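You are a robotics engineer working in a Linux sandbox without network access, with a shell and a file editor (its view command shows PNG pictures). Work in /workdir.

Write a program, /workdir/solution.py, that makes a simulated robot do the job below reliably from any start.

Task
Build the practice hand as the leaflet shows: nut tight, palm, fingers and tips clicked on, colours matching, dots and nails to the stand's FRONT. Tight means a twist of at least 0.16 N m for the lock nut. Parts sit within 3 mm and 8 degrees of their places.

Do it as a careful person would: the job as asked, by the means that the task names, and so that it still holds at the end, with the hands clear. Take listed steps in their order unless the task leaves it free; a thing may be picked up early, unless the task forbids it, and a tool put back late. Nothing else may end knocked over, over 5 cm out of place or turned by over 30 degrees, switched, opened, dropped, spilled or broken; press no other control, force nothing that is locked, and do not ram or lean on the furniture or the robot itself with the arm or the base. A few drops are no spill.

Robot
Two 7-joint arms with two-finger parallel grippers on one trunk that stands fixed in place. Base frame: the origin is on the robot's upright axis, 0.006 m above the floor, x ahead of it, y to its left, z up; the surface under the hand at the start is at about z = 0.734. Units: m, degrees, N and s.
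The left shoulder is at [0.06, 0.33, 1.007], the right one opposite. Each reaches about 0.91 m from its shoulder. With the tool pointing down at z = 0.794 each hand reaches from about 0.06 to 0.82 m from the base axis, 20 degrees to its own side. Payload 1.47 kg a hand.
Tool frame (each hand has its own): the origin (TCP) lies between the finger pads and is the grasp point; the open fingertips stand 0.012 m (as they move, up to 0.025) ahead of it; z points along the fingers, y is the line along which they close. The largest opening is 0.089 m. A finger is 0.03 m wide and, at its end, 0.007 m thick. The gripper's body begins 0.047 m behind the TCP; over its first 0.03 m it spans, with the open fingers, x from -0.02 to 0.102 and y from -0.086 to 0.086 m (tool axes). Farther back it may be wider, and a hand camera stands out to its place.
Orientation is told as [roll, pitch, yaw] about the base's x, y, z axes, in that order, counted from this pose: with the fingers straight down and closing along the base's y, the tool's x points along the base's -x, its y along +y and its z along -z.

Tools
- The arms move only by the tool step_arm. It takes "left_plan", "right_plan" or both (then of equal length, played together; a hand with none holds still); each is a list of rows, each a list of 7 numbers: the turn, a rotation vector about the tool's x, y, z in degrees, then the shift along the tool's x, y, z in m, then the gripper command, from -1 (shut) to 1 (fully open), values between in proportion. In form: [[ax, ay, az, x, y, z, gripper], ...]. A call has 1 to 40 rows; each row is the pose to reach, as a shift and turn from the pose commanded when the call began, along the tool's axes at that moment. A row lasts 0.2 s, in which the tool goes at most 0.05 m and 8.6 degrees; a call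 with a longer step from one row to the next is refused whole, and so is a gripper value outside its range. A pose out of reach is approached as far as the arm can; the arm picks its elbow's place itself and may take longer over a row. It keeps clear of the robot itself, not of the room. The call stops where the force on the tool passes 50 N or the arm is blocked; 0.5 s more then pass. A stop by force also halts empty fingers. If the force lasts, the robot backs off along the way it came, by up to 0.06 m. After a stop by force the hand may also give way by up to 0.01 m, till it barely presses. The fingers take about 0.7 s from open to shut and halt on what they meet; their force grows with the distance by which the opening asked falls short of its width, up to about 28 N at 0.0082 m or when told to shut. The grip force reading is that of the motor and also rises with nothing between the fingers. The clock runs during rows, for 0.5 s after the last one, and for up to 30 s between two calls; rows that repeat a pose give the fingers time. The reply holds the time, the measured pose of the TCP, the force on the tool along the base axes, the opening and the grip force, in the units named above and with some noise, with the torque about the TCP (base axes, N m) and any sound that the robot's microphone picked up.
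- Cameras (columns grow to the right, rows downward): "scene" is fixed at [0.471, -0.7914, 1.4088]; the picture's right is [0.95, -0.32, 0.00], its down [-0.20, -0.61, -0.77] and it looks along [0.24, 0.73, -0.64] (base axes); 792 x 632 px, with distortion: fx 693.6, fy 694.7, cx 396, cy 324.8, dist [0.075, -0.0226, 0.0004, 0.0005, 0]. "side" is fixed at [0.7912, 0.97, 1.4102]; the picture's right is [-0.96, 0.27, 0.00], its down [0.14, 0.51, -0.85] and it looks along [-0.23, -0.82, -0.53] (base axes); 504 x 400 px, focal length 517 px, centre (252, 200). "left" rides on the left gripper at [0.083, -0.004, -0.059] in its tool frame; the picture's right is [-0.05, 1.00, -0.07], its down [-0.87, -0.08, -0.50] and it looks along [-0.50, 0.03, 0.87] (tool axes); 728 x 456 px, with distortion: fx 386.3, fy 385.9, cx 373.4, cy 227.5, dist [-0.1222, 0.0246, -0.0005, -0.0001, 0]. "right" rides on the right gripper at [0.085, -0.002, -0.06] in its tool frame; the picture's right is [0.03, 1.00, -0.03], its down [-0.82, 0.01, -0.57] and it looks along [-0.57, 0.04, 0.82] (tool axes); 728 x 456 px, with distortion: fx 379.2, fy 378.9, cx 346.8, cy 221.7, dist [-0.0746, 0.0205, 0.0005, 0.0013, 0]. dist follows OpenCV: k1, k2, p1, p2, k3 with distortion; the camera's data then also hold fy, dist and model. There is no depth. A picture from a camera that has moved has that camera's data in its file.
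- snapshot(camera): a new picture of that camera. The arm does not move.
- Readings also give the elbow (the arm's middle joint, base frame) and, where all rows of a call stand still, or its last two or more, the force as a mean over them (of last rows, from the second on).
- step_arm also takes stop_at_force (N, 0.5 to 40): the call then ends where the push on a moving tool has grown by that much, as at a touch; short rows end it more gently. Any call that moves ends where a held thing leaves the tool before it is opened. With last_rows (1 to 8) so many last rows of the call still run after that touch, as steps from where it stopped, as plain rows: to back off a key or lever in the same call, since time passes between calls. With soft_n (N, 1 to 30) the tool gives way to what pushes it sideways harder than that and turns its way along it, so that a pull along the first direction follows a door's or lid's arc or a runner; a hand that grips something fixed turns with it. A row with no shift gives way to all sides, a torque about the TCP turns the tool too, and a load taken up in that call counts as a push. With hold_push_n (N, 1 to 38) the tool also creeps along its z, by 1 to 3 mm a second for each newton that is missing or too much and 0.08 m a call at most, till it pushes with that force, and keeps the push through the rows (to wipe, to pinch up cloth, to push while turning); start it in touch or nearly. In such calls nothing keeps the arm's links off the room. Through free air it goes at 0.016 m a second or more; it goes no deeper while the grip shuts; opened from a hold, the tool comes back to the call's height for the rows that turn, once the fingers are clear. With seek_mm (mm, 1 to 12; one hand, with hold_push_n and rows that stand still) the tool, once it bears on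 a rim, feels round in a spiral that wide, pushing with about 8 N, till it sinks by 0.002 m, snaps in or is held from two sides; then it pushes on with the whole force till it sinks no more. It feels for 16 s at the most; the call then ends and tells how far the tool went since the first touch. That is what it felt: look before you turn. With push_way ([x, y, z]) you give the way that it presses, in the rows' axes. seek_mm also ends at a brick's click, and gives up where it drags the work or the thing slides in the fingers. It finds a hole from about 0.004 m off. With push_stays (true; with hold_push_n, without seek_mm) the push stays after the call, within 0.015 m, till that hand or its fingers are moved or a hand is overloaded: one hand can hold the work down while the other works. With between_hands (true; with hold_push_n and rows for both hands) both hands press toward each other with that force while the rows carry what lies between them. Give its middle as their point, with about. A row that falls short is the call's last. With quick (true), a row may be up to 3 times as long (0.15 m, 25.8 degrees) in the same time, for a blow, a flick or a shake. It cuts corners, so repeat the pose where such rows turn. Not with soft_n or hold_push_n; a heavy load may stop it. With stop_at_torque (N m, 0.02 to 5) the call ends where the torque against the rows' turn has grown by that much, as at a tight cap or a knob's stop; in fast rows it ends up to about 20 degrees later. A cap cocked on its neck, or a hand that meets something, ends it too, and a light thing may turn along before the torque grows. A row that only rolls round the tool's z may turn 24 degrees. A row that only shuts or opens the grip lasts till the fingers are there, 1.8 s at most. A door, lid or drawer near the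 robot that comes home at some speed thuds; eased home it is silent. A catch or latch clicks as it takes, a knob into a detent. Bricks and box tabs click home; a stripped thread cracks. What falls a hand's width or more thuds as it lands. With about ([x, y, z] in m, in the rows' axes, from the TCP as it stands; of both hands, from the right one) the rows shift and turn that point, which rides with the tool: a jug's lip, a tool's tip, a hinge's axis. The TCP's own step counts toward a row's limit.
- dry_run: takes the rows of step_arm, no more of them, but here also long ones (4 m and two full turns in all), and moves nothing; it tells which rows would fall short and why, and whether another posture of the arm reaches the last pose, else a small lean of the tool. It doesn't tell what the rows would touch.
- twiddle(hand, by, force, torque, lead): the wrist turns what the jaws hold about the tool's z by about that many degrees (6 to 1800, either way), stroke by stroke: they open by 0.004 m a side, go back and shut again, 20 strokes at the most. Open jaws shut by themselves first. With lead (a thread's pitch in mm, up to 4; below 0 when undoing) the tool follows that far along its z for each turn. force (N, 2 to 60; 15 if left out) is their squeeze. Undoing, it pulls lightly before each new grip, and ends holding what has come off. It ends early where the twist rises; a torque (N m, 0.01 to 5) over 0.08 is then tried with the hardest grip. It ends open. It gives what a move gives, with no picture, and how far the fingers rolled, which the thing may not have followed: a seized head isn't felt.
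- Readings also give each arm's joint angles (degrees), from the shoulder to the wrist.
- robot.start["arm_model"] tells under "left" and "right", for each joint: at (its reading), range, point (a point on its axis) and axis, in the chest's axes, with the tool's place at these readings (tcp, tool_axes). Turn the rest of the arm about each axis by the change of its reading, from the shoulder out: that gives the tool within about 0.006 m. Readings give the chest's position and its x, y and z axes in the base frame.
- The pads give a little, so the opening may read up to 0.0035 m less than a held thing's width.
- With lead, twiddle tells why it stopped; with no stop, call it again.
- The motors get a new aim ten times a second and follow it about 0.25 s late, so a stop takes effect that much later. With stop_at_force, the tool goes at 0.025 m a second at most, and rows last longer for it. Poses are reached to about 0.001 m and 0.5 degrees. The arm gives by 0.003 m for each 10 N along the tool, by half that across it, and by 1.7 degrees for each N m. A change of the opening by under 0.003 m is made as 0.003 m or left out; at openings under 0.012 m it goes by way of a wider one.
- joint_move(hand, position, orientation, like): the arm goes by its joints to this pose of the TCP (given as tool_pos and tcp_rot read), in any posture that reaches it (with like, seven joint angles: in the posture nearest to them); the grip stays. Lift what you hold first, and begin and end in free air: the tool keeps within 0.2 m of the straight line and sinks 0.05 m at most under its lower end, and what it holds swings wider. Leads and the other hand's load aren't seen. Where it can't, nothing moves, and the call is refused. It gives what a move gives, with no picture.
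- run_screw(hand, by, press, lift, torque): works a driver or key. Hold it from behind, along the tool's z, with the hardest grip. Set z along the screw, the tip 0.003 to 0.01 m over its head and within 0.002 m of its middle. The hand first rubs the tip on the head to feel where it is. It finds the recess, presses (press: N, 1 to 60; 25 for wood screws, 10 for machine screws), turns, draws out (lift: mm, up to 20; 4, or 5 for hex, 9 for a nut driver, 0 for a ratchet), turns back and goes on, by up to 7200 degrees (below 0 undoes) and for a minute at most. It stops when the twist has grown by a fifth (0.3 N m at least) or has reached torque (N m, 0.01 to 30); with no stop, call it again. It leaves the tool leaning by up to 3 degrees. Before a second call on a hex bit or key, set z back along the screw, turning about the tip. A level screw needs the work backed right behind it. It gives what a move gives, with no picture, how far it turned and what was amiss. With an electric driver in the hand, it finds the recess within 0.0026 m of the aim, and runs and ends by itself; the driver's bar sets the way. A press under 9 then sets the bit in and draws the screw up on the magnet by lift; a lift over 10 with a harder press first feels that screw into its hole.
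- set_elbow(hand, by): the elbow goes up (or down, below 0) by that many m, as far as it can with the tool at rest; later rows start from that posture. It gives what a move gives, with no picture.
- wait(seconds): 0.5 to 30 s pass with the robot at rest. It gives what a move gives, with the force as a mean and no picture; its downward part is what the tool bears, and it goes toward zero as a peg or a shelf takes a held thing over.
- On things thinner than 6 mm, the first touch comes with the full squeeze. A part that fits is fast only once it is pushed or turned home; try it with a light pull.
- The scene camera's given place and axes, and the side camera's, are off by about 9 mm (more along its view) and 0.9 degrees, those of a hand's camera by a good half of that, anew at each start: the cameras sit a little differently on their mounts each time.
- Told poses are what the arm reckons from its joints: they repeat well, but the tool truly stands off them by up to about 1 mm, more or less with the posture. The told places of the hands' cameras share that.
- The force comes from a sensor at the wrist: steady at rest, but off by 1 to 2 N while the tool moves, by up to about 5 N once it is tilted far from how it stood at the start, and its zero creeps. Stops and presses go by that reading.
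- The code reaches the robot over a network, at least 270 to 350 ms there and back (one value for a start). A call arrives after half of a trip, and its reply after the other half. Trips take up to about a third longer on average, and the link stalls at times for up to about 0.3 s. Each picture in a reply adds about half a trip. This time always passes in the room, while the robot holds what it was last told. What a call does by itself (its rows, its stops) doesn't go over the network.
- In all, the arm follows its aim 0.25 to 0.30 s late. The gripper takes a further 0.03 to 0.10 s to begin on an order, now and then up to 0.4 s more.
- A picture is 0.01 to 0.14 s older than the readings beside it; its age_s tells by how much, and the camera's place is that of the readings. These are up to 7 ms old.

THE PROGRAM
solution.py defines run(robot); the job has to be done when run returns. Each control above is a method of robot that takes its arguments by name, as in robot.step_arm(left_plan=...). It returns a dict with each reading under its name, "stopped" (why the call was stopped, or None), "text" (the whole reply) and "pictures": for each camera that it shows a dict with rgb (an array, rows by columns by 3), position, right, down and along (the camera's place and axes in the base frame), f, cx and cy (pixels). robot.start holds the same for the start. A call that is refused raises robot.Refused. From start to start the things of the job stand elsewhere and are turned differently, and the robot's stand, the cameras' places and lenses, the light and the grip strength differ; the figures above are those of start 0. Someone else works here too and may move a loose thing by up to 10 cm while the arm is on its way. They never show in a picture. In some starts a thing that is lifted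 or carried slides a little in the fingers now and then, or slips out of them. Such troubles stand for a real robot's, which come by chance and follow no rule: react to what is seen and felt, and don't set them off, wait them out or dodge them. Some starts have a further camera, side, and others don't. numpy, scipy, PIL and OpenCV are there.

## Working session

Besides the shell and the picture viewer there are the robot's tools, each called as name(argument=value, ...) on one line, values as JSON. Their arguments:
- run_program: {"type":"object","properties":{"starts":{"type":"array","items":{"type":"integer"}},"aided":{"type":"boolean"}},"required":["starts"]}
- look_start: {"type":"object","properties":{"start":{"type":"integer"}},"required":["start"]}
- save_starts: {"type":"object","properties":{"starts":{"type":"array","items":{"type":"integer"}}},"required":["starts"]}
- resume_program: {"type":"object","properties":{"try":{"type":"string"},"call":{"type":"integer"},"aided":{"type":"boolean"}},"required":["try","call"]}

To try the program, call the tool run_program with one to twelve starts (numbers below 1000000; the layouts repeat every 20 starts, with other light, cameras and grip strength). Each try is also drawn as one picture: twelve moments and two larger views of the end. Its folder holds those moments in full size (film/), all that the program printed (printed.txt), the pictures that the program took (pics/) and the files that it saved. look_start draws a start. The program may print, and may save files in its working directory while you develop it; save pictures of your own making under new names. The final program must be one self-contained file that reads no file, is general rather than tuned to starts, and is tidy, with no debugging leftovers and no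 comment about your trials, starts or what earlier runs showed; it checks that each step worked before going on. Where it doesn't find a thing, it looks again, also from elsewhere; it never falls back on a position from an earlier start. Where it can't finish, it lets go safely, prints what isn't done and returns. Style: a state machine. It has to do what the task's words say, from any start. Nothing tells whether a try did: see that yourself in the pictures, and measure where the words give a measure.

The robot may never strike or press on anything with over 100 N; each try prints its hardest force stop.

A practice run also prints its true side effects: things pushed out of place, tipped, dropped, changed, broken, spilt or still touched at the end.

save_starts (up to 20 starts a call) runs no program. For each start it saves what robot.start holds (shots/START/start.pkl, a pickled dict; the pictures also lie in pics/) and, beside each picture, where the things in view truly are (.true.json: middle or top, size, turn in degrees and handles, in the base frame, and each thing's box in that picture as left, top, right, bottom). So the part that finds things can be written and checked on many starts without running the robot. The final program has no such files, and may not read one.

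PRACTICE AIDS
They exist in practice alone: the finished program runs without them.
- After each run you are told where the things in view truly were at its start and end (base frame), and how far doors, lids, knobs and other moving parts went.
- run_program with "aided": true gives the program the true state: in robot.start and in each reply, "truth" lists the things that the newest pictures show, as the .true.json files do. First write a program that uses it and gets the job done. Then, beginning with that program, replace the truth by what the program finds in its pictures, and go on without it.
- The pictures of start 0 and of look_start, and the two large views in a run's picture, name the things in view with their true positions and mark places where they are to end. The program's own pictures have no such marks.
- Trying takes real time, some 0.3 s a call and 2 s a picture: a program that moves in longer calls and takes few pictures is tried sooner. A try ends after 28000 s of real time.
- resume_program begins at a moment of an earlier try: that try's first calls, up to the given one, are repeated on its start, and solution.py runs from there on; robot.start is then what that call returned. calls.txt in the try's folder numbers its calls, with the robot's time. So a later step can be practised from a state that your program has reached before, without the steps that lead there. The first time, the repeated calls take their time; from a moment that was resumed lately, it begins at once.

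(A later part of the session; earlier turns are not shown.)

```bash
cd /workdir && cat src/h_bench.py src/i_mover.py src/n_eyes.py
```

```text
# ---------------------------------------------------------------- the work place

def zone(*corners):
    return Solid(None, *corners)


TABLE_EDGE = BOARD_Y[0] - 61
UNSEEN = Shape([zone(box((250, 1500), (-1500, 1500), (0, 895))), zone(box((885, 1500), (-1500, 1500), (0, 1100)))])
OFF_LIMITS = Shape(dict(
    board=zone(box(BOARD_X, BOARD_Y, (-50, 0))),
    table=zone(box((-1000, 1000), (TABLE_EDGE, 900), (-700, -BOARD_THICK))),
    tub=zone(box((-900, -428), (-190, 260), (-50, 78)), box((-900, -470), (-150, 200), (145,))),
    towel=zone(box((490, 900), (-190, 200), (-50, 0)), box((540, 900), (-190, 200), (65,))),
    leaflet=zone(box((-480, 300), (177, 600), (-50, -8)), box((-480, 300), (290, 600), (320,)))).values())
TRUNK = Shape([zone(box((-200, 110), (-240, 240), (0, 1030))), zone(box((-200, 205), (-490, 490), (0, 750)))])


class Bench:
    """What is known of the work place: the board, the stand, the parts and the room that the arms keep out of."""

    def __init__(self, parts):
        self.parts, self.board, self.stand, self.surveyed = parts, None, None, False

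    def loose(self):
        """The shapes and poses of the parts that lie about."""
        return [(p.shape, p.pose) for p in self.parts if p.pose is not None and p.stage is Stage.LOOSE]

    def things(self, but=()):
        """The shapes and poses of all that stands on the table."""
        fixed = [] if self.board is None else [(STAND, self.stand), (PINS, self.board)]
        return fixed + [(p.shape, p.pose) for p in self.parts if p.pose is not None and p not in but]

    def built(self):
        """The stand with the parts that are known to sit on it, as one shape."""
        return joined([(STAND, WORLD)] + [(p.shape, inv(self.stand) @ p.pose) for p in self.parts if p.stage is Stage.CHECKED])

    def move_stand(self, T):
        for part in self.parts:
            if part.stage >= Stage.MOUNTED:
                part.pose = T @ inv(self.stand) @ part.pose
        self.stand = T

    def seat(self, part):
        return (part.parent.pose if part.parent else self.stand) @ part.seat

    def summit(self):
        """The height of the highest point of what is built so far."""
        return max([self.stand[2, 3] + ROD_TOP] + [p.pose[2, 3] + p.shape.height for p in self.parts if p.stage >= Stage.MOUNTED])

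    def ground(self, points):
        """The height of the stand's foot, the board or the table under points."""
        x, y, _ = np.moveaxis(apply(inv(self.board), points), -1, 0)
        outside = np.max([BOARD_X[0] - x, x - BOARD_X[1], BOARD_Y[0] - y, y - BOARD_Y[1]], 0)
        on_foot = norm(points[..., :2] - self.stand[:2, 3]) < FOOT_RADIUS - 2
        return self.board[2, 3] - BOARD_THICK * (outside > 0) + FOOT_TOP * on_foot

    def room(self, points):
        """The least distance of points from the zones that are off limits."""
        zones = [(TRUNK, WORLD), (UNSEEN, WORLD) if self.board is None else (OFF_LIMITS, self.board)]
        return min(solid.distance(local).min() for shape, T in zones
                   for local in [apply(inv(T), points)] for solid in shape.solids)


# ---------------------------------------------------------------- moving about

LINK_RADIUS = 55.0
EYE, SIGHT = np.array([84.0, 0, -60]), unit([-0.42, 0, 0.91])


@dataclass
class Hold:
    """A part in the jaws, with its pose in the tool's axes: as last seen, and as it was gripped or last slid."""
    part: "Part"
    pose: np.ndarray
    width: float

    def __post_init__(self):
        self.gripped = self.pose


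def box_gaps(boxes, points):
    """The distance from each box to the nearest of the points."""
    d = np.maximum(boxes[:, None, 0] - points, points - boxes[:, None, 1])
    return (norm(np.maximum(d, 0)) + np.minimum(d.max(-1), 0)).min(1, initial=1e3)


def box_corners(boxes):
    return boxes[:, list(itertools.product((0, 1), repeat=3)), np.arange(3)]


class Mover:
    """Takes the arms from posture to posture, clear of the work and of each other."""

    def __init__(self, rig, bench):
        self.rig, self.bench = rig, bench
        self.holds, self.trails = dict.fromkeys(HANDS), {hand: [] for hand in HANDS}
        self.homes = {hand: self.home_posture(hand) for hand in HANDS}

    def home_posture(self, hand):
        arm = self.rig.arms[hand]
        postures = arm.postures(pose(frame([0.6, 0, -1], X), arm.shoulder * [1, 1.2, 1] + [400, 0, 90]))
        return postures[np.argmin(arm.strain(postures) + abs(postures[:, [2, 6]]).sum(1) / 200)]

    def check_hold(self, hand):
        hold = self.holds[hand]
        if hold and self.rig.opening(hand) < 0.6 * hold.width:
            self.holds[hand], hold.part.last_seen = None, self.rig.tool(hand)[:3, 3]
            self.rig.jaws(hand, hold.width)
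            raise Trouble(f"the {hold.part.name} slipped out of the jaws")

    def held_pose(self, hand):
        return self.rig.tool(hand) @ self.holds[hand].pose

    def tool_for(self, hand, T, any_yaw):
        """The tool's pose that gives the held part the pose T; with any_yaw it is turned no more than need be."""
        if any_yaw:
            now = self.held_pose(hand)[:3, :3]
            T = pose(turn_onto(now @ T[2, :3], Z) @ now, T[:3, 3])
        return T @ inv(self.holds[hand].pose)

    def links(self, hand, joints):
        """The tool's pose, and the centres of balls that hold the arm."""
        arm = self.rig.arms[hand]
        T, (elbow, bend, wrist, back, neck) = arm.forward(joints)
        return T, np.vstack([np.linspace(arm.shoulder, elbow, 5), (elbow + bend) / 2, np.linspace(bend, wrist, 6), back, neck])

    def boxes(self, hand, opening=None):
        hold = self.holds[hand]
        opening = round(self.rig.opening(hand) if opening is None else opening)
        if hold is None:
            return gripper_boxes(opening, opening)
        corners = apply(hold.pose, hold.part.shape.corners)
        return np.r_[gripper_boxes(opening, opening), [[corners.min(0), corners.max(0)]]]

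    def gauge(self, hand, opening=None, beside=None):
        """A function that tells an arm's clearance in a posture, beside the other arm as it stands or is given."""
        boxes, other = self.boxes(hand, opening), OTHER[hand]
        corners = box_corners(boxes).reshape(-1, 3)
        low, high = corners.min(0) - 40, corners.max(0) + 40
        there, balls = self.links(other, self.rig.joints(other) if beside is None else beside)
        things = self.bench.things() + [(gripper_shape(round(self.rig.opening(other))), there)]
        if self.holds[other]:
            things.append((self.holds[other].part.shape, there @ self.holds[other].pose))
        cloud = np.vstack([apply(T, shape.sketch) for shape, T in things])

        def clearance(joints):
            T, own = self.links(hand, joints)
            local = apply(inv(T), cloud)
            return min(box_gaps(boxes, local[((local > low) & (local < high)).all(1)]).min(),
                       box_gaps(boxes, apply(inv(T), balls)).min() - LINK_RADIUS - 10,
                       cdist(own, cloud).min() - LINK_RADIUS, cdist(own, balls).min() - 2 * LINK_RADIUS - 15,
                       self.bench.room(apply(T, corners)), self.bench.room(own[3:]) - LINK_RADIUS,
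                       3 * (box_gaps(boxes, apply(inv(T), own[:10])).min() - LINK_RADIUS))
        return clearance

    def passable(self, hand, start, end, clearance, ends):
        """Whether the arm can swing straight from one posture to another; near the ends it may pass closer."""
        arm = self.rig.arms[hand]
        way = np.linspace(start, end, int(abs(end - start).max() / 2) + 8)
        places = arm.forward(way)[0][:, :3, 3]
        if (norm(places - np.linspace(places[0], places[-1], len(way))).max() > 160
                or places[:, 2].min() < min(places[0, 2], places[-1, 2]) - 35):
            return False
        needed = np.minimum(np.min([gap + 0.2 * norm(places - place) for place, gap in ends], 0), 28)
        return all(clearance(way[i]) > needed[i] for i in np.argsort(np.arange(len(way)) * 0.618 % 1)[::-1])

    def waypoints(self, hand, start, goal, extra):
        """Postures by which an arm may go: where it has been, above and behind the straight way, and some at random."""
        arm = self.rig.arms[hand]
        first, last = arm.forward(np.array([start, goal]))[0]
        nodes = [self.homes[hand], *self.trails[hand][-5:-1], arm.nudged(start, -70 * first[:3, 2]), arm.nudged(goal, -70 * last[:3, 2])]
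        steps = itertools.product((0, 0.3, 0.5, 0.7, 1), (50 * Z, 120 * Z, 230 * Z, 100 * (Z - X), 330 * Z - 80 * X), [0])
        strays = zip(DICE.random(extra), DICE.normal(130 * Z - 50 * X, 80, (extra, 3)), DICE.normal(0, 20, (extra, 7)))
        for share, step, bend in (*steps, *strays):
            between = start + share * (goal - start) + bend
            nodes.append(arm.nudged(between, blend(first, last, share)[:3, 3] + step - arm.forward(between)[0][:3, 3]))
        return nodes

    def route(self, hand, goal, extra=0):
        """The postures by which the arm gets to the goal, or None. A part is best carried low over the board."""
        arm, start, clearance = self.rig.arms[hand], self.rig.joints(hand), self.gauge(hand)
        ends = [(arm.forward(q)[0][:3, 3], min(clearance(q), 8) - 2) for q in (start, goal)]
        if self.passable(hand, start, goal, clearance, ends):
            return [goal]
        nodes = [start, goal] + [q for q in self.waypoints(hand, start, goal, extra) if clearance(q) > 10]
        _, depth, height = apply(WORLD if self.bench.board is None else inv(self.bench.board), arm.forward(np.array(nodes))[0][:, :3, 3]).T
        peril = bool(self.holds[hand]) * (height / 5 + np.maximum(BOARD_Y[0] + 30 - depth, 0))
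        cost = cdist(nodes, nodes, "chebyshev") + 20 + 30 * arm.strain(np.array(nodes)) + peril
        while True:
            before = dijkstra(cost, indices=0, return_predecessors=True)[1]
            if before[1] < 0:
                return None
            path = [1]
            while path[0]:
                path.insert(0, before[path[0]])
            for i, j in itertools.pairwise(path):
                if not self.passable(hand, nodes[i], nodes[j], clearance, ends):
                    cost[i, j] = cost[j, i] = 0
                    break
            else:
                return [nodes[i] for i in path[1:]]

    def is_at(self, hand, posture):
        return abs(posture - self.rig.joints(hand)).max() < 12 and max(apart(self.rig.tool(hand), self.links(hand, posture)[0])) < 3

    def travel(self, hand, goal, route=None):
        if self.is_at(hand, goal):
            return
        other = OTHER[hand]
        route = route or self.route(hand, goal) or self.route(hand, goal, 40)
        if route is None and not self.holds[other] and (way_home := self.route(other, self.homes[other], 40)):
            self.travel(other, self.homes[other], way_home)
            route = self.route(hand, goal, 80)
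        if route is None:
            raise Trouble(f"no free way for the {hand} arm")
        for posture in route:
            self.sweep_to(hand, posture)
            self.trails[hand].append(self.rig.joints(hand))

    def sweep_to(self, hand, goal):
        """Swings straight to a posture, in stretches so short that the robot takes no way of its own."""
        start = self.rig.joints(hand)
        tools = self.rig.arms[hand].forward(np.linspace(start, goal, 9))[0]
        turned = sum(apart(A, B)[1] for A, B in itertools.pairwise(tools))
        for posture in np.linspace(start, goal, int(max(abs(goal - start).max() / 40, turned / 50)) + 2)[1:]:
            stopped = self.rig.swing(hand, posture)["stopped"]
            self.check_hold(hand)
            if stopped:
                raise Trouble(f"the {hand} arm was stopped: {stopped}")

    def park(self, hand):
        self.travel(hand, self.homes[hand])

    def posture(self, hand, *poses, near=None):
        """The easiest posture at the first pose from which the arm can go on through the others, and its cost."""
        arm, later, cost = self.rig.arms[hand], None, 0
        for T in reversed(poses):
            postures = arm.postures(T)
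            if not len(postures):
                return None, np.inf
            if later is not None:
                step = cdist(postures, later, "chebyshev")
                cost = (cost + np.where(step < 35, step / 30, np.inf)).min(1)
            later, cost = postures, cost + arm.strain(postures) / len(poses)
        cost += abs(later - (self.rig.joints(hand) if near is None else near)).max(1) / 150
        return (later[cost.argmin()] if np.isfinite(cost.min()) else None), cost.min()

    def viewpoint(self, hand, target, way, distance, rolls=range(0, 360, 30)):
        """The easiest free posture in which a hand's camera looks at a target along a way, and its cost."""
        options, clearance = [], self.gauge(hand)
        upright = frame(way, Z + 0.3 * unit(target - self.rig.arms[hand].shoulder))
        for roll in rolls:
            R = upright @ rot(2, roll) @ frame(SIGHT, X).T
            options.append(self.posture(hand, pose(R, target - distance * unit(way) - R @ EYE)))
        for posture, cost in sorted(options, key=itemgetter(1)):
            if posture is not None and clearance(posture) > 14:
                return posture, cost
        return None, np.inf


def downward(azimuth, slope):
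    """The direction that runs along an azimuth and so many degrees below the level."""
    return rot(2, azimuth) @ rot(1, slope) @ X


# ---------------------------------------------------------------- looking

# The views of one side of the table: how far out, the azimuth and slope of the sight line, and the camera's roll.
SURVEY = ((0.0, -15, 52, 0), (0.4, -70, 58, 0), (1.0, -10, 65, 0), (1.0, 0, 90, -70), (0.6, 75, 66, -100), (0.0, 0, 90, 40))
SIDE = {"left": 1, "right": -1}


def close_fit(part):
    """How well a part has to match from close by: a small one better, but less so after setbacks."""
    return GOOD_FIT + bool(part.parent) * max(0.16 - 0.02 * part.setbacks, 0)


class Eyes:
    """Takes the hand cameras to where they can see, and keeps what is known of the parts up to date."""

    def __init__(self, mover):
        self.mover, self.rig, self.bench = mover, mover.rig, mover.bench
        self.cameras = Cameras(mover.rig)

    def visit(self, hand, options):
        """Goes to the first of some postures that can be reached. Tells whether there was one."""
        for posture, _ in options:
            if posture is not None and (route := self.mover.route(hand, posture)):
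                with suppress(Refusal):
                    self.mover.travel(hand, posture, route)
                    return True
        return False

    def snap(self, hand):
        self.rig.settle()
        return self.cameras.snap(hand)

    def sweep(self, offset):
        """Views of the whole table from both hands."""
        views = []
        for hand, side in SIDE.items():
            self.mover.park(OTHER[hand])
            for out, azimuth, slope, roll in SURVEY:
                target = np.array([690, 90 + side * (60 + 270 * out), 750]) + offset
                outward = unit((target - self.rig.arms[hand].shoulder) * [1, 1, 0])
                ways = [unit(downward(side * azimuth, slope) + lean * outward) for lean in (0, 0.2, 0.5, 1)]
                rolls = side * roll + np.array([-15, 0, 15])
                if self.visit(hand, (self.mover.viewpoint(hand, target, way, 325 / -way[2], rolls) for way in ways)):
                    views.append(self.snap(hand))
        return views

    def first_survey(self, views):
        """Finds the board, the stand and the parts, and by them where the cameras truly sit."""
        calibration, board = Calibration(self.cameras, views), find_board(views)
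        if board is None:
            raise Trouble("the board is not to be seen")
        board, = calibration.adjust([(BOARD, board)], (6, 4, 3, 2))
        self.bench.board = self.bench.stand = board
        for hand in HANDS:
            self.cameras.greys[hand][:] = balance([view for view in views if view.hand == hand], board)
        Finder(self.bench, views).find(self.bench.parts)
        sure = [part for part in self.bench.parts if part.pose is not None and self.match(part, views_of(views, part.centre)) > 0.5]
        board, *poses = calibration.adjust([(BOARD, board)] + [(part.shape, part.pose) for part in sure], (3, 2))
        self.bench.board = self.bench.stand = board
        for part, T in zip(sure, poses):
            part.pose = T

    def survey(self, offset):
        """Looks the whole table over for the stand and all loose parts."""
        views = self.sweep(offset)
        if self.bench.board is None:
            return self.first_survey(views)
        if not self.bench.surveyed:
            stand = find_stand(views, self.bench.built(), self.bench.stand)
            if stand is None:
                raise Trouble("the stand is not to be seen")
            self.bench.move_stand(stand)
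        loose = [part for part in self.bench.parts if part.stage is Stage.LOOSE]
        for part in loose:
            part.pose = None
        Finder(self.bench, views).find(loose)

    def match(self, part, views):
        return quality(part.shape, part.pose, views, self.bench.things([part]))

    def close_views(self, target, distance):
        """Views of a place from two sides."""
        hand = min(HANDS, key=lambda h: norm(target - self.rig.arms[h].shoulder))
        self.mover.park(OTHER[hand])
        azimuth, views = heading(target - self.rig.arms[hand].shoulder), []
        for side in (1, -1):
            options = (self.mover.viewpoint(hand, target, downward(azimuth + side * turned, slope), distance * scale)
                       for scale in (1, 1.3) for turned, slope in ((50, 48), (30, 48), (60, 65), (20, 65), (15, 35)))
            if self.visit(hand, (option for option in options if option[0] is not None and self.sees(hand, option[0], target))):
                views.append(self.snap(hand))
        return views

    def sees(self, hand, posture, target):
        """Whether no other thing hides a place from a hand's camera in a posture."""
        eye = (self.rig.arms[hand].forward(posture)[0] @ self.cameras.mounts[hand])[:3, 3]
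        return not any(solid.crossed(apply(inv(T), [target]), apply(inv(T), eye), 6)[0]
                       for shape, T in self.bench.things() if shape.distance(apply(inv(T), [target])) > 7
                       for solid in shape.solids)

    def search(self, part):
        """Looks for a lost part where it was last seen: on its seat, if that is near, and all around."""
        place, seat = part.last_seen.copy(), self.bench.seat(part)
        if norm(place[:2] - seat[:2, 3]) < 60:
            fit, T = self.on_seat(part, self.close_views(apply(seat, part.shape.middle), 220))
            if fit > GOOD_FIT:
                part.pose, part.stage = T, Stage.MOUNTED
                return
        place[2] = self.bench.ground(place)
        Finder(self.bench, self.close_views(place, 320), close_fit(part)).find([part])
        part.last_seen = None

    def inspect(self, part):
        """Looks closely where a part is thought to be. If another lies there, the two were mixed up."""
        place = part.centre
        views = self.close_views(place, 160 + part.shape.radius)
        before = {p: p.pose for p in self.bench.parts if p is not part and part.parent and p.parent and p.stage is Stage.LOOSE}
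        place[2] = self.bench.ground(place)
        part.lose()
        Finder(self.bench, views, close_fit(part)).assign([part, *before], [place])
        if part.pose is None:
            part.pose = next((T for p, T in before.items() if p.pose is not T), None)
            raise Trouble(f"the {part.name} is not where it seemed to be")
        if part.is_finger:
            part.pose = set_roll(part.shape, part.pose, views, self.bench.things([part]))

    def confirm(self, part, hand):
        """Makes sure that a part still lies before a hand, and corrects its pose."""
        views, others = [self.snap(hand)], self.bench.things([part])
        upright = part.pose[2, 2] > 0.9
        part.pose = refine(part.shape, part.pose, views, (0.5, 0.5, 4, 1, 1, 0.4) if upright else (4, 0.7, 3, 1, 1, 0.4), others,
                           (8, 5, 3, 2), pose(frame(Z, X if upright else part.pose[:3, 2])))
        if self.match(part, views) < 0.2:
            part.lose()
            raise Trouble(f"the {part.name} is no longer where it was")

    def held(self):
        """The shapes and poses of what the hands hold."""
        return [(hold.part.shape, self.mover.held_pose(hand)) for hand, hold in self.mover.holds.items() if hold]

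    def sight_held(self, hand, views=None, tool=None):
        """Measures how a part sits in the jaws."""
        hold, views = self.mover.holds[hand], views or [self.snap(hand)]
        tool, shape, others = self.rig.tool(hand) if tool is None else tool, hold.part.shape, self.bench.things()
        T = tool @ hold.gripped
        axes = pose(frame(T[:3, 2], tool[:3, 1]))
        loose = np.array((2, 1, 6 * shape.keyed, 0.3, 1.2, 1.2) if len(views) == 1 else (3, 2, 6 * shape.keyed, 1, 2, 2))
        firm = loose * (0.4, 0.25, 0.15, 0.5, 1, 1) if hold.part.is_tip else loose
        fits = [refine(shape, T, views, firm, others, (7, 5, 3, 2), axes),
                refine(shape, tool @ hold.pose, views, loose, others, (20, 14, 9, 5, 3, 2), axes)]
        if shape is PALM:
            fits += [refine(shape, T @ pose(rot(2, roll)), views, loose, others, (7, 5, 3, 2), axes) for roll in (-20, 20)]
        elif hold.part.is_finger and len(views) > 1:
            fits.append(set_roll(shape, fits[0], views, others))
        merits = np.array([quality(shape, fit, views, others) for fit in fits])
        merits[1:] *= 0.75 if hold.part.is_tip else 0.9
        hold.pose = inv(tool) @ fits[merits.argmax()]
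        if merits.argmax():
            hold.gripped = hold.pose
        return merits.max()

    def watch(self, hand, part):
        """Brings a hand's camera before the stand, where it sees a part's seat."""
        target = apply(self.bench.seat(part), part.travel * Z)
        front = heading(self.bench.stand[:3, 1])
        busy = self.rig.tool(OTHER[hand])
        own = target - apply(busy, self.cameras.mounts[OTHER[hand]][:3, 3])
        ways = [downward(front + azimuth, slope) for azimuth in range(-60, 61, 20) for slope in (12, 25)]
        ways.sort(key=lambda way: abs(way @ unit(own)) + 0.3 * SIDE[hand] * way[1] + 0.01 * abs(heading(way) - front))
        return self.visit(hand, (self.mover.viewpoint(hand, target, way, distance, (-30, 0, 30, 180))
                                 for distance in (215, 260) for way in ways))

    def track(self, views, part):
        """Corrects the stand's pose, which may shift as a part is put on."""
        built, others = self.bench.built(), self.bench.loose() + (self.held() or [(part.shape, self.bench.seat(part))])
        spread = (0, 0, 3 if built.marks else 0.3, 2, 2, 0)
        for reaches in ((6, 4, 2), (24, 16, 10, 6, 4, 2)):
            T = refine(built, self.bench.stand, views, spread, others, reaches)
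            if support(built, T, views, others) > 0.3:
                return self.bench.move_stand(T)
        self.bench.surveyed = False
        raise Trouble("the stand is not where it was")

    def anchor(self, view, part):
        """Shifts a view's camera so that it shows the peg for a part just where that is thought to be."""
        shape, T = (part.parent.shape, part.parent.pose) if part.parent else (STAND, self.bench.stand)
        others = [thing for thing in self.bench.things() if thing[0] is not shape] + self.held()
        top = apply(part.seat, part.travel * Z)
        seen = refine(shape, T, [view], (0.7, 0.7, 0, 0.7, 0.7, 0.5), others, (6, 4, 3, 2), pivot=top)
        view.pose = shift(apply(T, top) - apply(seen, top)) @ view.pose

    def aim(self, hands):
        """The tool's pose that puts the part in the first hand on its seat, as the hands' cameras see the two."""
        hand, part = hands[0], self.mover.holds[hands[0]].part
        views = [self.snap(h) for h in hands]
        if len(views) > 1:
            self.track(views, part)
        for view in views:
            self.anchor(view, part)
        tool = views[0].pose @ inv(self.cameras.mounts[hand])
        self.sight_held(hand, views, tool)
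        return self.rig.tool(hand) @ inv(tool) @ self.mover.tool_for(hand, self.bench.seat(part), not part.shape.keyed)

    def on_seat(self, part, views):
        """How well some views show a part on or just over its seat, and in which pose."""
        self.track(views, part)
        for view in views:
            self.anchor(view, part)
        seat, others = self.bench.seat(part), self.bench.things([part])
        fits = [refine(part.shape, seat @ shift(height * Z), views, (2, 2, 4 * part.shape.keyed, 1, 1, 2), others, (7, 5, 3, 2))
                for height in (0, 0.7 * part.proud)]
        return max(((quality(part.shape, T, views, others), T) for T in fits), key=itemgetter(0))

    def review(self, part, hands=()):
        """How far a part stands off its seat, seen from where some hands are or else from close by."""
        fit, T = self.on_seat(part, [self.snap(hand) for hand in hands]) if len(hands) > 1 else (0, None)
        if fit < GOOD_FIT:
            fit, T = self.on_seat(part, self.close_views(part.centre, 220))
        if fit < 0.6 * GOOD_FIT:
            part.lose()
            raise Trouble(f"the {part.name} is not on its seat")
        part.pose = T
        return apart(self.bench.seat(part), T)
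```

```bash
cd /workdir && cat src/l_grasp.py src/m_planner.py; cat dev/logger.py dev/e15.py dev/L.sh dev/resume.py dev/ed.py
```

```text
# ---------------------------------------------------------------- grasps

SIDEWAYS, DEPTHS = np.arange(-32, 33.0), np.arange(-20, 37.0)
MARGIN, PAD_CORNER = 1.8, 3.85
PICK_SPARE, RELEASE_SPARE, LIFT = 12, 6, 40
FIRM, LIGHT = 0.55, 0.25


class Approach:
    """One way in which the jaws can come at a handle; how deep and how far sideways they go is still open."""

    def __init__(self, shape, handle, R):
        middle = handle.points.mean(0)
        span = (shape.below(handle.top) - middle) @ R[:, 1]
        self.handle, self.width = handle, np.ptp(span)
        self.base = pose(R, middle + R @ [0, midway(span), -fingertip(min(self.width, FULL_OPEN))])
        self.askew = 0.6 * abs(shape.keyed * R[0, 1] * R[1, 1]) + 0.7 * abs(R[2, 1]) * norm(R[:2, 1])

    @cached_property
    def cover(self):
        """How well the pads cover the handle, for each of the SIDEWAYS and DEPTHS."""
        x, _, z = ((self.handle.points - self.handle.points.mean(0)) @ self.base[:3, :3]).T
        covered = within(SIDEWAYS[:, None] - x, -13, 13, 2) @ within(DEPTHS - z[:, None], 3, 34, 2)
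        return np.float16(np.minimum(covered / self.handle.enough, 1) - 0.002 * np.hypot(SIDEWAYS[:, None], DEPTHS - 12))


@lru_cache(maxsize=1)
def square_approaches(shape):
    """The approaches in which the jaws close across a shape's axis."""
    return [Approach(shape, handle, rot(2, roll) @ rot(1, tilt) @ TOOL_DOWN)
            for handle in shape.handles for roll in handle.rolls for tilt in handle.tilts]


def level_approaches(shape, up):
    """The approaches in which the jaws close level on a resting shape, even if they then turn it."""
    ways = (Approach(shape, handle, frame(up, X + 0.1 * Y) @ rot(2, roll) @ rot(1, tilt) @ TOOL_DOWN)
            for handle in shape.handles for roll in range(0, 360, 10) for tilt in range(-60, 61, 10))
    return [approach for approach in ways if approach.width < FULL_OPEN - 8]


@dataclass
class Grasp:
    """The tool's pose in a part's axes, the points and width between the jaws, and how far back they are clear."""
    pose: np.ndarray
    body: np.ndarray
    width: float
    back: float
    merit: float


class Site:
    """A part in one pose, with what stands around it. The part comes or goes from rise above."""

    def __init__(self, bench, part, T, spare, rise=LIFT, things=None):
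        self.bench, self.pose, self.spare, self.rise, self.shape = bench, T, spare, rise, part.shape
        floor = grid(*[np.arange(-54, 55, 3)] * 2).reshape(-1, 3) + apply(T, part.shape.middle)
        floor[:, 2] = bench.ground(floor)
        self.level = floor[:, 2].min()
        things = bench.things([part]) if things is None else things
        around = apply(inv(T), np.vstack([apply(P, s.cloud) for s, P in things] + [floor[floor[:, 2] > self.level]]))
        self.around, self.approaches, self.known = around[norm(around) < 230], square_approaches(part.shape), {}

    def ground_depths(self, approach, boxes):
        T = self.pose @ approach.base
        pads, rest = np.split(apply(T, box_corners(boxes)).reshape(-1, 3), [16])
        rest = rest[apply(inv(self.bench.board), rest + 8 * T[:3, 2])[:, 1] > TABLE_EDGE]
        rounding = PAD_CORNER * (abs(T[2, 0]) + abs(T[2, 2]) - np.hypot(T[2, 0], T[2, 2]))
        gap = min(pads[:, 2].min() + rounding - self.level, (rest[:, 2] - self.bench.ground(rest)).min(initial=1e3) - 2)
        return (gap - MARGIN + SIDEWAYS * T[2, 0]) / max(-T[2, 2], 0.01)

    def depths(self, approach):
        """How deep the jaws can come in freely, for each of the SIDEWAYS."""
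        if approach not in self.known:
            boxes = gripper_boxes(round(approach.width), round(approach.width + self.spare))
            limit = self.ground_depths(approach, boxes)
            if limit.max() > DEPTHS[0]:
                own, around = (apply(inv(approach.base), points) for points in (self.shape.cloud, self.around))
                own[:, 1] = np.maximum(abs(own[:, 1]) - MARGIN - 0.3, 0)
                x, y, z = np.r_[own, around].T.copy()
                for low, high in boxes + [[-MARGIN], [MARGIN]]:
                    near = (y > low[1]) & (y < high[1]) & (x > low[0] - 32) & (x < high[0] + 32) & (z < high[2] + 40)
                    off = x[near, None] - SIDEWAYS
                    first = np.where((off > low[0]) & (off < high[0]), z[near, None], 1e3).min(0, initial=1e3)
                    limit = np.minimum(limit, first - high[2])
            self.known[approach] = limit
        return self.known[approach]

    def poses(self, grasp):
        """The tool's poses before the part, at it, and with the part raised."""
        T = self.pose @ grasp.pose
        return [T @ shift(-grasp.back * Z), T, shift(self.rise * Z) @ T]


def best_grasp(approach, sites, least):
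    """The best grasp of an approach that is free at all the sites and covers enough, or None."""
    limit, shape = np.inf, sites[0].shape
    for site in sites:
        limit = np.minimum(limit, site.depths(approach))
        free = (DEPTHS <= limit[:, None]) & (approach.cover > least)
        if not free.any():
            return None
    slack = np.clip(ndimage.minimum_filter1d(limit, 5)[:, None] - DEPTHS, -2, 3)
    merit = np.where(free, approach.cover + 0.02 * slack, -1)
    i, j = np.unravel_index(merit.argmax(), merit.shape)
    G = approach.base @ shift([SIDEWAYS[i], 0, DEPTHS[j]])
    inside = fingertip(approach.width) - apply(inv(G), shape.corners)[:, 2].min()
    slant = abs((sites[0].pose @ G)[2, 1])
    return Grasp(G, shape.below(approach.handle.top), approach.width, inside + 18, merit[i, j] - approach.askew - 0.4 * slant)


# ---------------------------------------------------------------- planning how a part gets to its seat

@dataclass
class Move:
    """One hand takes a part, starting from a posture, and brings it to a goal."""
    hand: str
    grasp: Grasp
    posture: np.ndarray
    goal: Site
    cost: float


@dataclass
class Plan:
    """The next move, which ends on the seat, on the board, or where the other hand takes the part over."""
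    move: Move
    seats: bool = False
    takeover: Move = None
    meeting: np.ndarray = None


def cheapest(moves):
    return min(moves, key=lambda move: move.cost, default=None)


def free_spots(bench, part, ys, most):
    """Places on the board, well apart, where a part is clear of other things and near both arms."""
    spots = apply(bench.board, grid(range(-330, 331, 10), ys).reshape(-1, 3))
    taken = np.vstack([apply(T, shape.sketch) for shape, T in bench.things([part])])
    room = cdist(spots[:, :2], taken[:, :2]).min(1)
    merit = np.minimum(room, 60) - 0.06 * norm(spots[:, :2] - [400, 60]) + 4 * part.setbacks * DICE.random(len(spots))
    merit[room < 14 + 0.8 * part.shape.radius] = -np.inf
    for _ in range(most):
        if np.isfinite(merit.max()):
            yield spots[merit.argmax()]
            merit[norm(spots - spots[merit.argmax()]) < 70] = -np.inf


def ups(shape, rests):
    """The directions in a shape that may point up as it lies in some of its rests."""
    rolls = (0, 180) if shape is PALM else range(0, 360, 5)
    return [(rot(0, tilt) @ rot(2, roll))[2] for tilt, _ in rests for roll in rolls]


def lying_sites(bench, part, up):
    """For a few free spots, the part resting there at several turns, with a direction of it up."""
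    shape, R = part.shape, frame(up, X + 0.1 * Y).T
    laid = pose(R, -R @ shape.middle * [1, 1, 0] - (shape.corners @ up).min() * Z)
    for spot in free_spots(bench, part, range(round(shape.radius) - 100, 40, 10), 4):
        yield [Site(bench, part, pose(rot(2, yaw), spot) @ laid, PICK_SPARE) for yaw in range(0, 360, 40)]


def resting_site(mover, hand):
    """Where a hand can lay its part down, however that sits in the jaws."""
    hold = mover.holds[hand]
    shape, gripper = hold.part.shape, apply(inv(hold.pose), gripper_shape(round(hold.width)).corners)
    up = max(ups(shape, shape.rests), key=lambda up: min((gripper @ up).min() - (shape.corners @ up).min(), 1) + 0.5 * up[2])
    for sites in lying_sites(mover.bench, hold.part, up):
        costs = [mover.posture(hand, shift(s.rise * Z) @ s.pose @ inv(hold.pose), s.pose @ inv(hold.pose))[1] for s in sites]
        if np.isfinite(min(costs)):
            return sites[np.argmin(costs)]
    raise Trouble(f"no place to lay the {hold.part.name} down")


class Planner:
    """Plans for one part where it now lies. After setbacks it also chooses what is not quite the best."""

    def __init__(self, mover, part):
        self.mover, self.bench, self.arms, self.part = mover, mover.bench, mover.rig.arms, part
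        self.gauges, self.sifted = {}, set()
        self.here = Site(self.bench, part, part.pose, PICK_SPARE)
        seat = self.bench.seat(part)
        self.seats = [Site(self.bench, part, seat @ pose(rot(2, yaw)), RELEASE_SPARE, self.bench.summit() + 16 - seat[2, 3])
                      for yaw in ([0] if part.shape.keyed else range(0, 360, 40))]

    def reach(self, hand, poses, opening, near, beside=None):
        """The posture at the first of some poses and its cost, if the arm is free all along them."""
        posture, cost = self.mover.posture(hand, *poses, near=near)
        if posture is None:
            return None, np.inf
        beside = self.mover.homes[OTHER[hand]] if beside is None else beside
        key = hand, round(opening), tuple(beside)
        if key not in self.gauges:
            self.gauges[key] = self.mover.gauge(hand, opening, beside)
        balls = self.mover.links(hand, posture)[1][8:] + poses[1][:3, 3] - poses[0][:3, 3]
        corners = apply(poses[1], box_corners(gripper_boxes(round(opening), round(opening))[2:]))
        if min(self.bench.room(corners), self.bench.room(balls) - LINK_RADIUS, self.gauges[key](posture)) < 2:
            return None, np.inf
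        crouch = max(self.bench.board[2, 3] + 150 - balls[:, 2].min(), 0) / 30
        return posture, cost + crouch + max(max(self.arms[hand].stretch(T) for T in poses) - 590, 0) / 20

    def stretches(self, approach, sites, hands=HANDS):
        """The hands that may reach an approach at all the sites, each with how far it has to stretch."""
        tools = [site.pose @ approach.base for site in sites]
        if any(T[2, 2] > 0.05 or apply(T, EYE)[2] < self.bench.board[2, 3] + 25 for T in tools):
            return []
        return [(hand, stretch) for hand in hands if (stretch := max(map(self.arms[hand].stretch, tools))) < 655]

    def grasps(self, sites, least, hands=HANDS, reached=slice(None), most=1000):
        """The hands and grasps that may suit the sites, the most promising first; most limits how many are tried."""
        first, options = sites[0], []
        if first not in self.sifted:
            self.sifted.add(first)
            first.approaches = [a for a in first.approaches if self.stretches(a, [first]) and best_grasp(a, [first], LIGHT)]
        reachable = [(a, stretches) for a in first.approaches if (stretches := self.stretches(a, sites[reached], hands))]
        for approach, stretches in reachable[::len(reachable) // most + 1]:
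            if grasp := best_grasp(approach, sites, least):
                grasp.merit += 0.025 * min(self.part.setbacks, 5) * DICE.normal()
                options += [(max(stretch - 560, 0) / 40 - 5 * grasp.merit, hand, grasp) for hand, stretch in stretches]
        return [option[1:] for option in sorted(options, key=itemgetter(0))]

    def moves(self, source, goal, grasps):
        """The moves from one site to another that the arms can make with some grasps."""
        for hand, grasp in grasps:
            posture, cost = self.reach(hand, source.poses(grasp), grasp.width + PICK_SPARE, self.mover.homes[hand])
            if posture is not None:
                cost += self.reach(hand, goal.poses(grasp)[::-1], grasp.width, posture)[1]
                if np.isfinite(cost):
                    yield Move(hand, grasp, posture, goal, cost - 5 * grasp.merit)

    def best_move(self, source, goals, least, among=5):
        return cheapest(move for goal in goals
                        for move in itertools.islice(self.moves(source, goal, self.grasps([source, goal], least)), among))

    def by_standing(self):
        """A plan that stands the part on the board so that it can be seated from there.

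        Near the table's edge even a level gripper has room to do that.
        """
        moves, seat = [], self.seats[0]
        for spot in (*free_spots(self.bench, self.part, range(-70, 41, 10), 3), *free_spots(self.bench, self.part, (-108, -100), 5)):
            for yaw in range(-180, 180, 20):
                site = Site(self.bench, self.part, pose(self.bench.board[:3, :3] @ rot(2, yaw), spot), PICK_SPARE)
                move = self.best_move(self.here, [site], LIGHT, 3)
                onward = move and next(self.moves(site, seat, self.grasps([seat, site], FIRM, most=40)), None)
                if onward or move and self.part.pose[2, 2] < 0.9:
                    move.cost += (onward.cost if onward else 4) + (yaw / 180) ** 2
                    moves.append(move)
            if any(move.cost < 3 for move in moves):
                break
        return moves and Plan(cheapest(moves))

    def by_moving_closer(self):
        """A plan that lays the part, as it lies, in a free place near the arms."""
        shape, up = self.part.shape, self.part.pose[2, :3]
        source = copy(self.here)
        source.approaches = self.here.approaches + level_approaches(shape, up)
        for sites in lying_sites(self.bench, self.part, max(ups(shape, shape.rests[:2]), key=up.dot)):
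            move = norm(apply(sites[0].pose, shape.middle) - self.part.centre) > 40 and self.best_move(source, sites, LIGHT)
            if move:
                return Plan(move)
        return None

    def meeting(self, giver, given, taken):
        """The postures in which one hand offers the part and the other waits before it, and their cost."""
        taker, options = OTHER[giver], []
        for x, way, roll in itertools.product((-130, 130), BEARINGS[::3], range(0, 360, 45)):
            R = frame(way, X) @ rot(2, roll)
            T = pose(R, apply(self.bench.board, [x, -50, 150]) - R @ self.part.shape.middle)
            offer, take = T @ given.pose, T @ taken.pose
            stretches = np.array([self.arms[giver].stretch(offer), self.arms[taker].stretch(take)])
            if max(offer[2, 2], take[2, 2]) < 0.1 and stretches.max() < 610:
                options.append((abs(stretches - 450).max(), offer, take))
        for _, offer, take in sorted(options, key=itemgetter(0)):
            first, cost = self.reach(giver, [offer, offer @ shift(-given.back * Z)], given.width, self.mover.homes[giver])
            if first is not None:
                second, more = self.reach(taker, [take @ shift(-taken.back * Z), take], taken.width + 2 * PICK_SPARE,
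                                          self.mover.homes[taker], first)
                if second is not None:
                    yield first, second, cost + more

    def by_handing_over(self):
        """A plan in which one hand picks the part up and the other takes it from there to the seat."""
        plans = []
        for giver, given in self.grasps([self.here], FIRM)[:12]:
            posture, cost = self.reach(giver, self.here.poses(given), given.width + PICK_SPARE, self.mover.homes[giver])
            if posture is None:
                continue
            taker, gripper = OTHER[giver], gripper_shape(round(given.width + RELEASE_SPARE))
            held = shift(1e3 * Z) @ self.here.pose
            aloft = Site(self.bench, self.part, held, 2 * PICK_SPARE,
                         things=[(gripper, held @ given.pose @ shift(step)) for step in (5 * X, -5 * X, -30 * Z)])
            onward = ((seat, taken, self.reach(taker, seat.poses(taken)[::-1], taken.width, self.mover.homes[taker])[1])
                      for seat in self.seats for _, taken in self.grasps([seat, aloft], FIRM, [taker], slice(1)))
            for seat, taken, more in itertools.islice((o for o in onward if np.isfinite(o[2])), 4):
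                for first, second, effort in itertools.islice(self.meeting(giver, given, taken), 4):
                    total = cost + more + effort + abs(first - posture).max() / 150 - 5 * (given.merit + taken.merit)
                    plans.append(Plan(Move(giver, given, posture, aloft, total), False, Move(taker, taken, second, seat, 0), first))
        return min(plans, key=lambda plan: plan.move.cost, default=None)

    def plan(self):
        move = self.best_move(self.here, self.seats, FIRM, 4 + 12 // len(self.seats))
        plan = Plan(move, seats=True) if move else self.by_standing() or self.by_handing_over() or self.by_moving_closer()
        if plan is None:
            raise Trouble(f"no way to grip the {self.part.name}")
        return plan



# ---- dev logging
import pickle as _pk, time as _tm, traceback as _tb
import threading as _th, os as _os
def _bark():
    print('WATCHDOG', file=_L, flush=True); import faulthandler; faulthandler.dump_traceback(_L); _os._exit(3)
def watchdog(s):
    t = _th.Timer(s, _bark); t.daemon = True; t.start()
_L = open('log.txt', 'w'); _S = dict(n=0, views=0, truth={}); _C = open('calls.pkl', 'wb')
np.set_printoptions(precision=1, suppress=True, linewidth=200)
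def LOG(*a): print(*a, file=_L, flush=True)
_NAMES = {'collar': 'wrist collar', 'sleeve': 'wrist sleeve', 'nut': 'lock nut', 'palm': 'practice palm'}
for _d in DIGITS:
    _NAMES[_d.name + ' finger'] = 'practice thumb' if _d.name == 'thumb' else f'practice {_d.name} finger'; _NAMES[_d.name + ' tip'] = f'{_d.colour} nail fingertip'
def _call(self, control, _f=Rig.call, **a):
    _S['n'] += 1
    try: r = _f(self, control, **a)
    except Trouble as e: LOG(_S['n'], 'REFUSED', e, 'like' in a and (self.joints(a['hand']).round().tolist(), np.round(a['like']).tolist())); raise
    for t in r.get('truth') or []: _S['truth'][t['name']] = t
    if control != 'snapshot': _pk.dump((_S['n'], control, a, {k: x for k, x in r.items() if k not in ('pictures', 'truth')}), _C); _C.flush()
    if control == 'snapshot': _S['pic'] = r['pictures'][a['camera']]; return r
    if control == 'wait' and a['seconds'] == 0.5: return r
    h = a.get('hand') or ('left' if 'left_plan' in a else 'right')
    opts = {k: (np.round(v, 2).tolist() if isinstance(v, (list, float)) else v) for k, v in a.items() if k not in ('hand', 'position', 'orientation', 'like', 'left_plan', 'right_plan', 'push_way', 'about')}
    extra = {k: v for k, v in r.items() if not k.startswith(('left', 'right', 'chest', 'stopped ', 'stops so')) and k not in ('text', 'pictures', 'truth', 'time_s') and v}
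    if 'stopped' in extra: extra['stopped'] = extra['stopped'].split('; the commanded')[0].replace('the force on the tool changed by as much as was asked', 'touch').replace('stopped in ', '').replace(f' ({h} hand)', '')
    if control == 'joint_move' and abs(self.joints(h) - a['like']).max() > 8: extra['differs'] = (self.joints(h) - a['like']).round()
    LOG(f"  {_S['n']} t{r['time_s']:.0f} {control[:5]} {h[0]}", self.tool(h)[:3, 3], 'F', self.force(h), f"Tz{r[h + '_torque'][2]:.2f} w{self.opening(h):.1f}", opts or '', extra or '')
    return r
Rig.call = _call
def _snap(self, hand, _f=Cameras.snap):
    v = _f(self, hand); v.id = _S['n']; m = _S['mover']
    rec = dict(pic=dict(_S['pic'], rgb=cv2.imencode('.png', v.rgb)[1]), hand=hand, joints=v.joints, pose=v.pose, tool=v.tool, grey=v.grey.copy(), truth=dict(_S['truth']),
               tools={h: self.rig.tool(h) for h in HANDS}, openings={h: self.rig.opening(h) for h in HANDS}, board=m.bench.board,
               stand=m.bench.stand, greys={h: g.copy() for h, g in self.greys.items()}, parts=[(p.pose, int(p.stage)) for p in m.bench.parts], holds={h: x and (x.part.name, x.pose, x.width) for h, x in m.holds.items()},
               mounts=dict(self.mounts), zeros={h: self.rig.arms[h].zeros for h in HANDS}, reading={k: x for k, x in self.rig.reading.items() if k not in ('pictures', 'text', 'truth')})
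    _pk.dump(rec, open(f"v{v.id:04d}.pkl", 'wb')); LOG(f'  {v.id} snap {hand}')
    return v
Cameras.snap = _snap
def _minit(self, *a, _f=Mover.__init__):
    _f(self, *a); _S['mover'] = self; _pk.dump(self.rig.robot.start, open('start.pkl', 'wb'))
Mover.__init__ = _minit
def TRUE(part, T):
    t = _S['truth'].get(_NAMES[part.name])
    if T is None: return 'None'
    s = f"{apply(T, part.shape.middle)} tilt {angle_between(T[:3, 2], Z):.1f} yaw {heading(T[:3, 0]):.1f}"
    return s + (f" | err {apply(T, part.shape.middle) - np.array(t['centre']) * 1e3} true tilt {t['tilt']} yaw {t['yaw']}" if t else '')
def _trace(cls, name, after=None):
    f = getattr(cls, name)
    def g(self, *a, **k):
        t = _tm.process_time()
        if not after: LOG(name, *[x.name if isinstance(x, Part) else x for x in a if isinstance(x, (str, Part))])
        r = f(self, *a, **k)
        if after: LOG(f'{name} ({_tm.process_time() - t:.0f}s)', after(self, r, *a))
        return r
    setattr(cls, name, g)
def _mv(m):
    G = m.grasp.pose
    return f"{m.hand} merit {m.grasp.merit:.2f} th{angle_between(G[:3,2],-Z)*np.sign(G[2,0]+1e-9):.0f} ph{wrap(heading(G[:3,1])-90):.0f} w{m.grasp.width:.1f} cost {m.cost:.1f} to {m.goal.pose[:3, 3]}"
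_trace(Planner, 'plan', lambda s, r: f"{s.part.name}: {_mv(r.move)} seats={r.seats} " + (_mv(r.takeover) if r.takeover else ''))
_trace(Eyes, 'inspect', lambda s, r, p: f"{p.name} {TRUE(p, p.pose)}")
_trace(Eyes, 'confirm', lambda s, r, p, h: f"{p.name} q{_S['q']:.2f} {TRUE(p, p.pose)}")
_trace(Eyes, 'sight_held', lambda s, r, h, *a: f"q{r:.2f} {TRUE(s.mover.holds[h].part, s.rig.tool(h) @ s.mover.holds[h].pose)} inhand {s.mover.holds[h].pose[:3, 3]}")
def _aim(s, r, hs):
    h = hs[0]; _S['aim'] = r @ s.mover.holds[h].pose
    return f"{len(hs)} {r[:3, 3]} move {(_S['aim'] - s.mover.held_pose(h))[:3, 3]} turn {turn_of(r @ inv(s.rig.tool(h)))}"
_trace(Eyes, 'aim', _aim)
def _standerr(s):
    t = _S['truth'].get('practice hand stand'); T = s.bench.stand
    return f"{T[:2, 3]} {heading(T[:3, 0]):.1f} true {np.array(t['centre'][:2]) * 1e3} {t['yaw']}" if t else ''
def support(*a, _f=support):
    _S['sup'] = _f(*a); return _S['sup']
_trace(Eyes, 'track', lambda s, r, *a: f"s{_S['sup']:.2f} {_standerr(s)}")
_trace(Hands, 'slide_on', lambda s, r, h, g, k: f"{s.mover.holds[h].part.name} k{k} {r} off {(s.mover.held_pose(h) - _S['aim'])[:3, 3]}")
_trace(Hands, 'bear', lambda s, r, h, f, p: f"{f} load {s.load(h)} turned {turn_of(pose(s.rig.tool(h)[:3, :3] @ s.axes.T))}" + (f" off {(s.mover.held_pose(h) - _S['aim'])[:3, 3]}" if s.mover.holds[h] else '') + ' CLICK' * s.rig.clicks)
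_trace(Hands, 'stroke', lambda s, r, *a: f"{r:.2f}")
def _release(self, h, _f=Hands.release):
    p = self.mover.holds[h].part
    LOG('release', p.name, *([f"clicks {self.rig.clicks} off", (self.mover.held_pose(h) - _S['aim'])[:3, 3]] if p.stage > 1 and 'aim' in _S else [])); return _f(self, h)
Hands.release = _release
def _state(name):
    f = getattr(Job, name)
    def g(self):
        try: return f(self)
        except Trouble as e: LOG(f"!! {name} [{self.part.name}] n{_S['n']}:", e); raise
        except Exception: LOG('!! CRASH', _tb.format_exc()); raise
    setattr(Job, name, g)
for _s in list(State)[:-1]: _state(_s.name.lower())
_trace(Eyes, 'survey', lambda s, r, *a: f"board {s.bench.board[:3, 3]} {heading(s.bench.board[:3, 0]):.1f} missing {[p.name for p in s.bench.parts if p.pose is None]}")
_trace(Eyes, 'search', lambda s, r, p: f"{p.name} {TRUE(p, p.pose)}")
_trace(Eyes, 'on_seat', lambda s, r, p, v: f"{p.name} q{r[0]:.2f} {(inv(s.bench.seat(p)) @ r[1])[:3, 3]} {turn_of(inv(s.bench.seat(p)) @ r[1])} SEAT {TRUE(p, s.bench.seat(p))}")
for _n in ('press', 'withdraw', 'tighten', 'pick', 'set_down', 'hand_over', 'put_on'): _trace(Hands, _n)
def _match(self, *a, _f=Eyes.match):
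    _S['q'] = _f(self, *a); return _S['q']
Eyes.match = _match


watchdog(1900)
MOST_SETBACKS = 4
def _choose(self):
    K = {p.name: p for p in self.bench.parts}
    self.part = next((K[n] for n in ('palm', 'thumb finger', 'thumb tip', 'ring finger', 'ring tip') if K[n].stage < Stage.CHECKED), None)
    if self.part is None or self.part.setbacks >= MOST_SETBACKS: return State.FINISH
    return State.LOCATE if self.bench.surveyed else State.SURVEY
Job.choose = _choose
def _weak(self, hand, part, _f=Hands.push):
    if self.mover.holds[hand] and _S['weak']:
        self.bear(hand, 3, part); return self.rig.clicks > 0
    return _f(self, hand, part)
Hands.push = _weak
def run(robot):
    _S['weak'] = DICE.random() < 0.4; LOG('weak', _S['weak'])
    Job(robot).run()
#!/bin/bash
# L.sh 14_3 : compact log
IFS=_ read a b <<< "$1"; f=$(printf "/workdir/runs/%03d_start%s/log.txt" $a $b)
awk '/^  [0-9]/{n=$1} {print (/^  /?"":n" ") $0}' $f | sed -E 's/ \([0-9]s\)//; s/ +/ /g; s/\[ /[/g; s/ \]/]/g; s/ true tilt / T /; s/ tilt / /; s/ yaw /,/g; s/stop_at_force/sf/; s/'"'"'//g; s/ finger/F/g; s/ tip/T/g'


# ---- dev resume
class _Proxy:
    def __init__(s, robot, start): s._r, s.start = robot, start
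    def __getattr__(s, k): return getattr(s._r, k)
def resumed(robot, run, k):
    d = '/workdir/runs/%03d_start%s' % (int(run.split('_')[0]), run.split('_')[1])
    r = _pk.load(open(f'{d}/v{k:04d}.pkl', 'rb'))
    job = Job(_Proxy(robot, _pk.load(open(d + '/start.pkl', 'rb')))); rig = job.mover.rig
    rig.reading = robot.start; job.bench.board = r['board']; job.bench.stand = r.get('stand', r['board']); job.eyes.cameras.mounts = r['mounts']; K = {p.name: p for p in job.bench.parts}
    for h in HANDS:
        rig.arms[h].zeros = r['zeros'][h]; x = r['holds'][h]; job.mover.holds[h] = x and Hold(K[x[0]], *x[1:])
        rig.asked[h] = 0 if x else rig.opening(h); rig.commanded[h] = rig.told(h)
        job.eyes.cameras.greys[h][:] = r['greys'][h] if 'greys' in r else r['grey']
    for p, (T, f) in zip(job.bench.parts, r['parts']): p.pose, p.stage = T, Stage(min(f, 3))
    job.bench.surveyed = True; _S['truth'] = r['truth']; _S['n'] = k
    return job, K
def sub(f,a,b,n=1):
    f='/workdir/'+f;s=open(f).read(); assert a in s,(f,a); open(f,'w').write(s.replace(a,b,n))
def between(f,a,b,new):
    f='/workdir/'+f;s=open(f).read();i=s.index(a);j=s.index(b,i) if b else len(s);open(f,'w').write(s[:i]+new+s[j:])
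```

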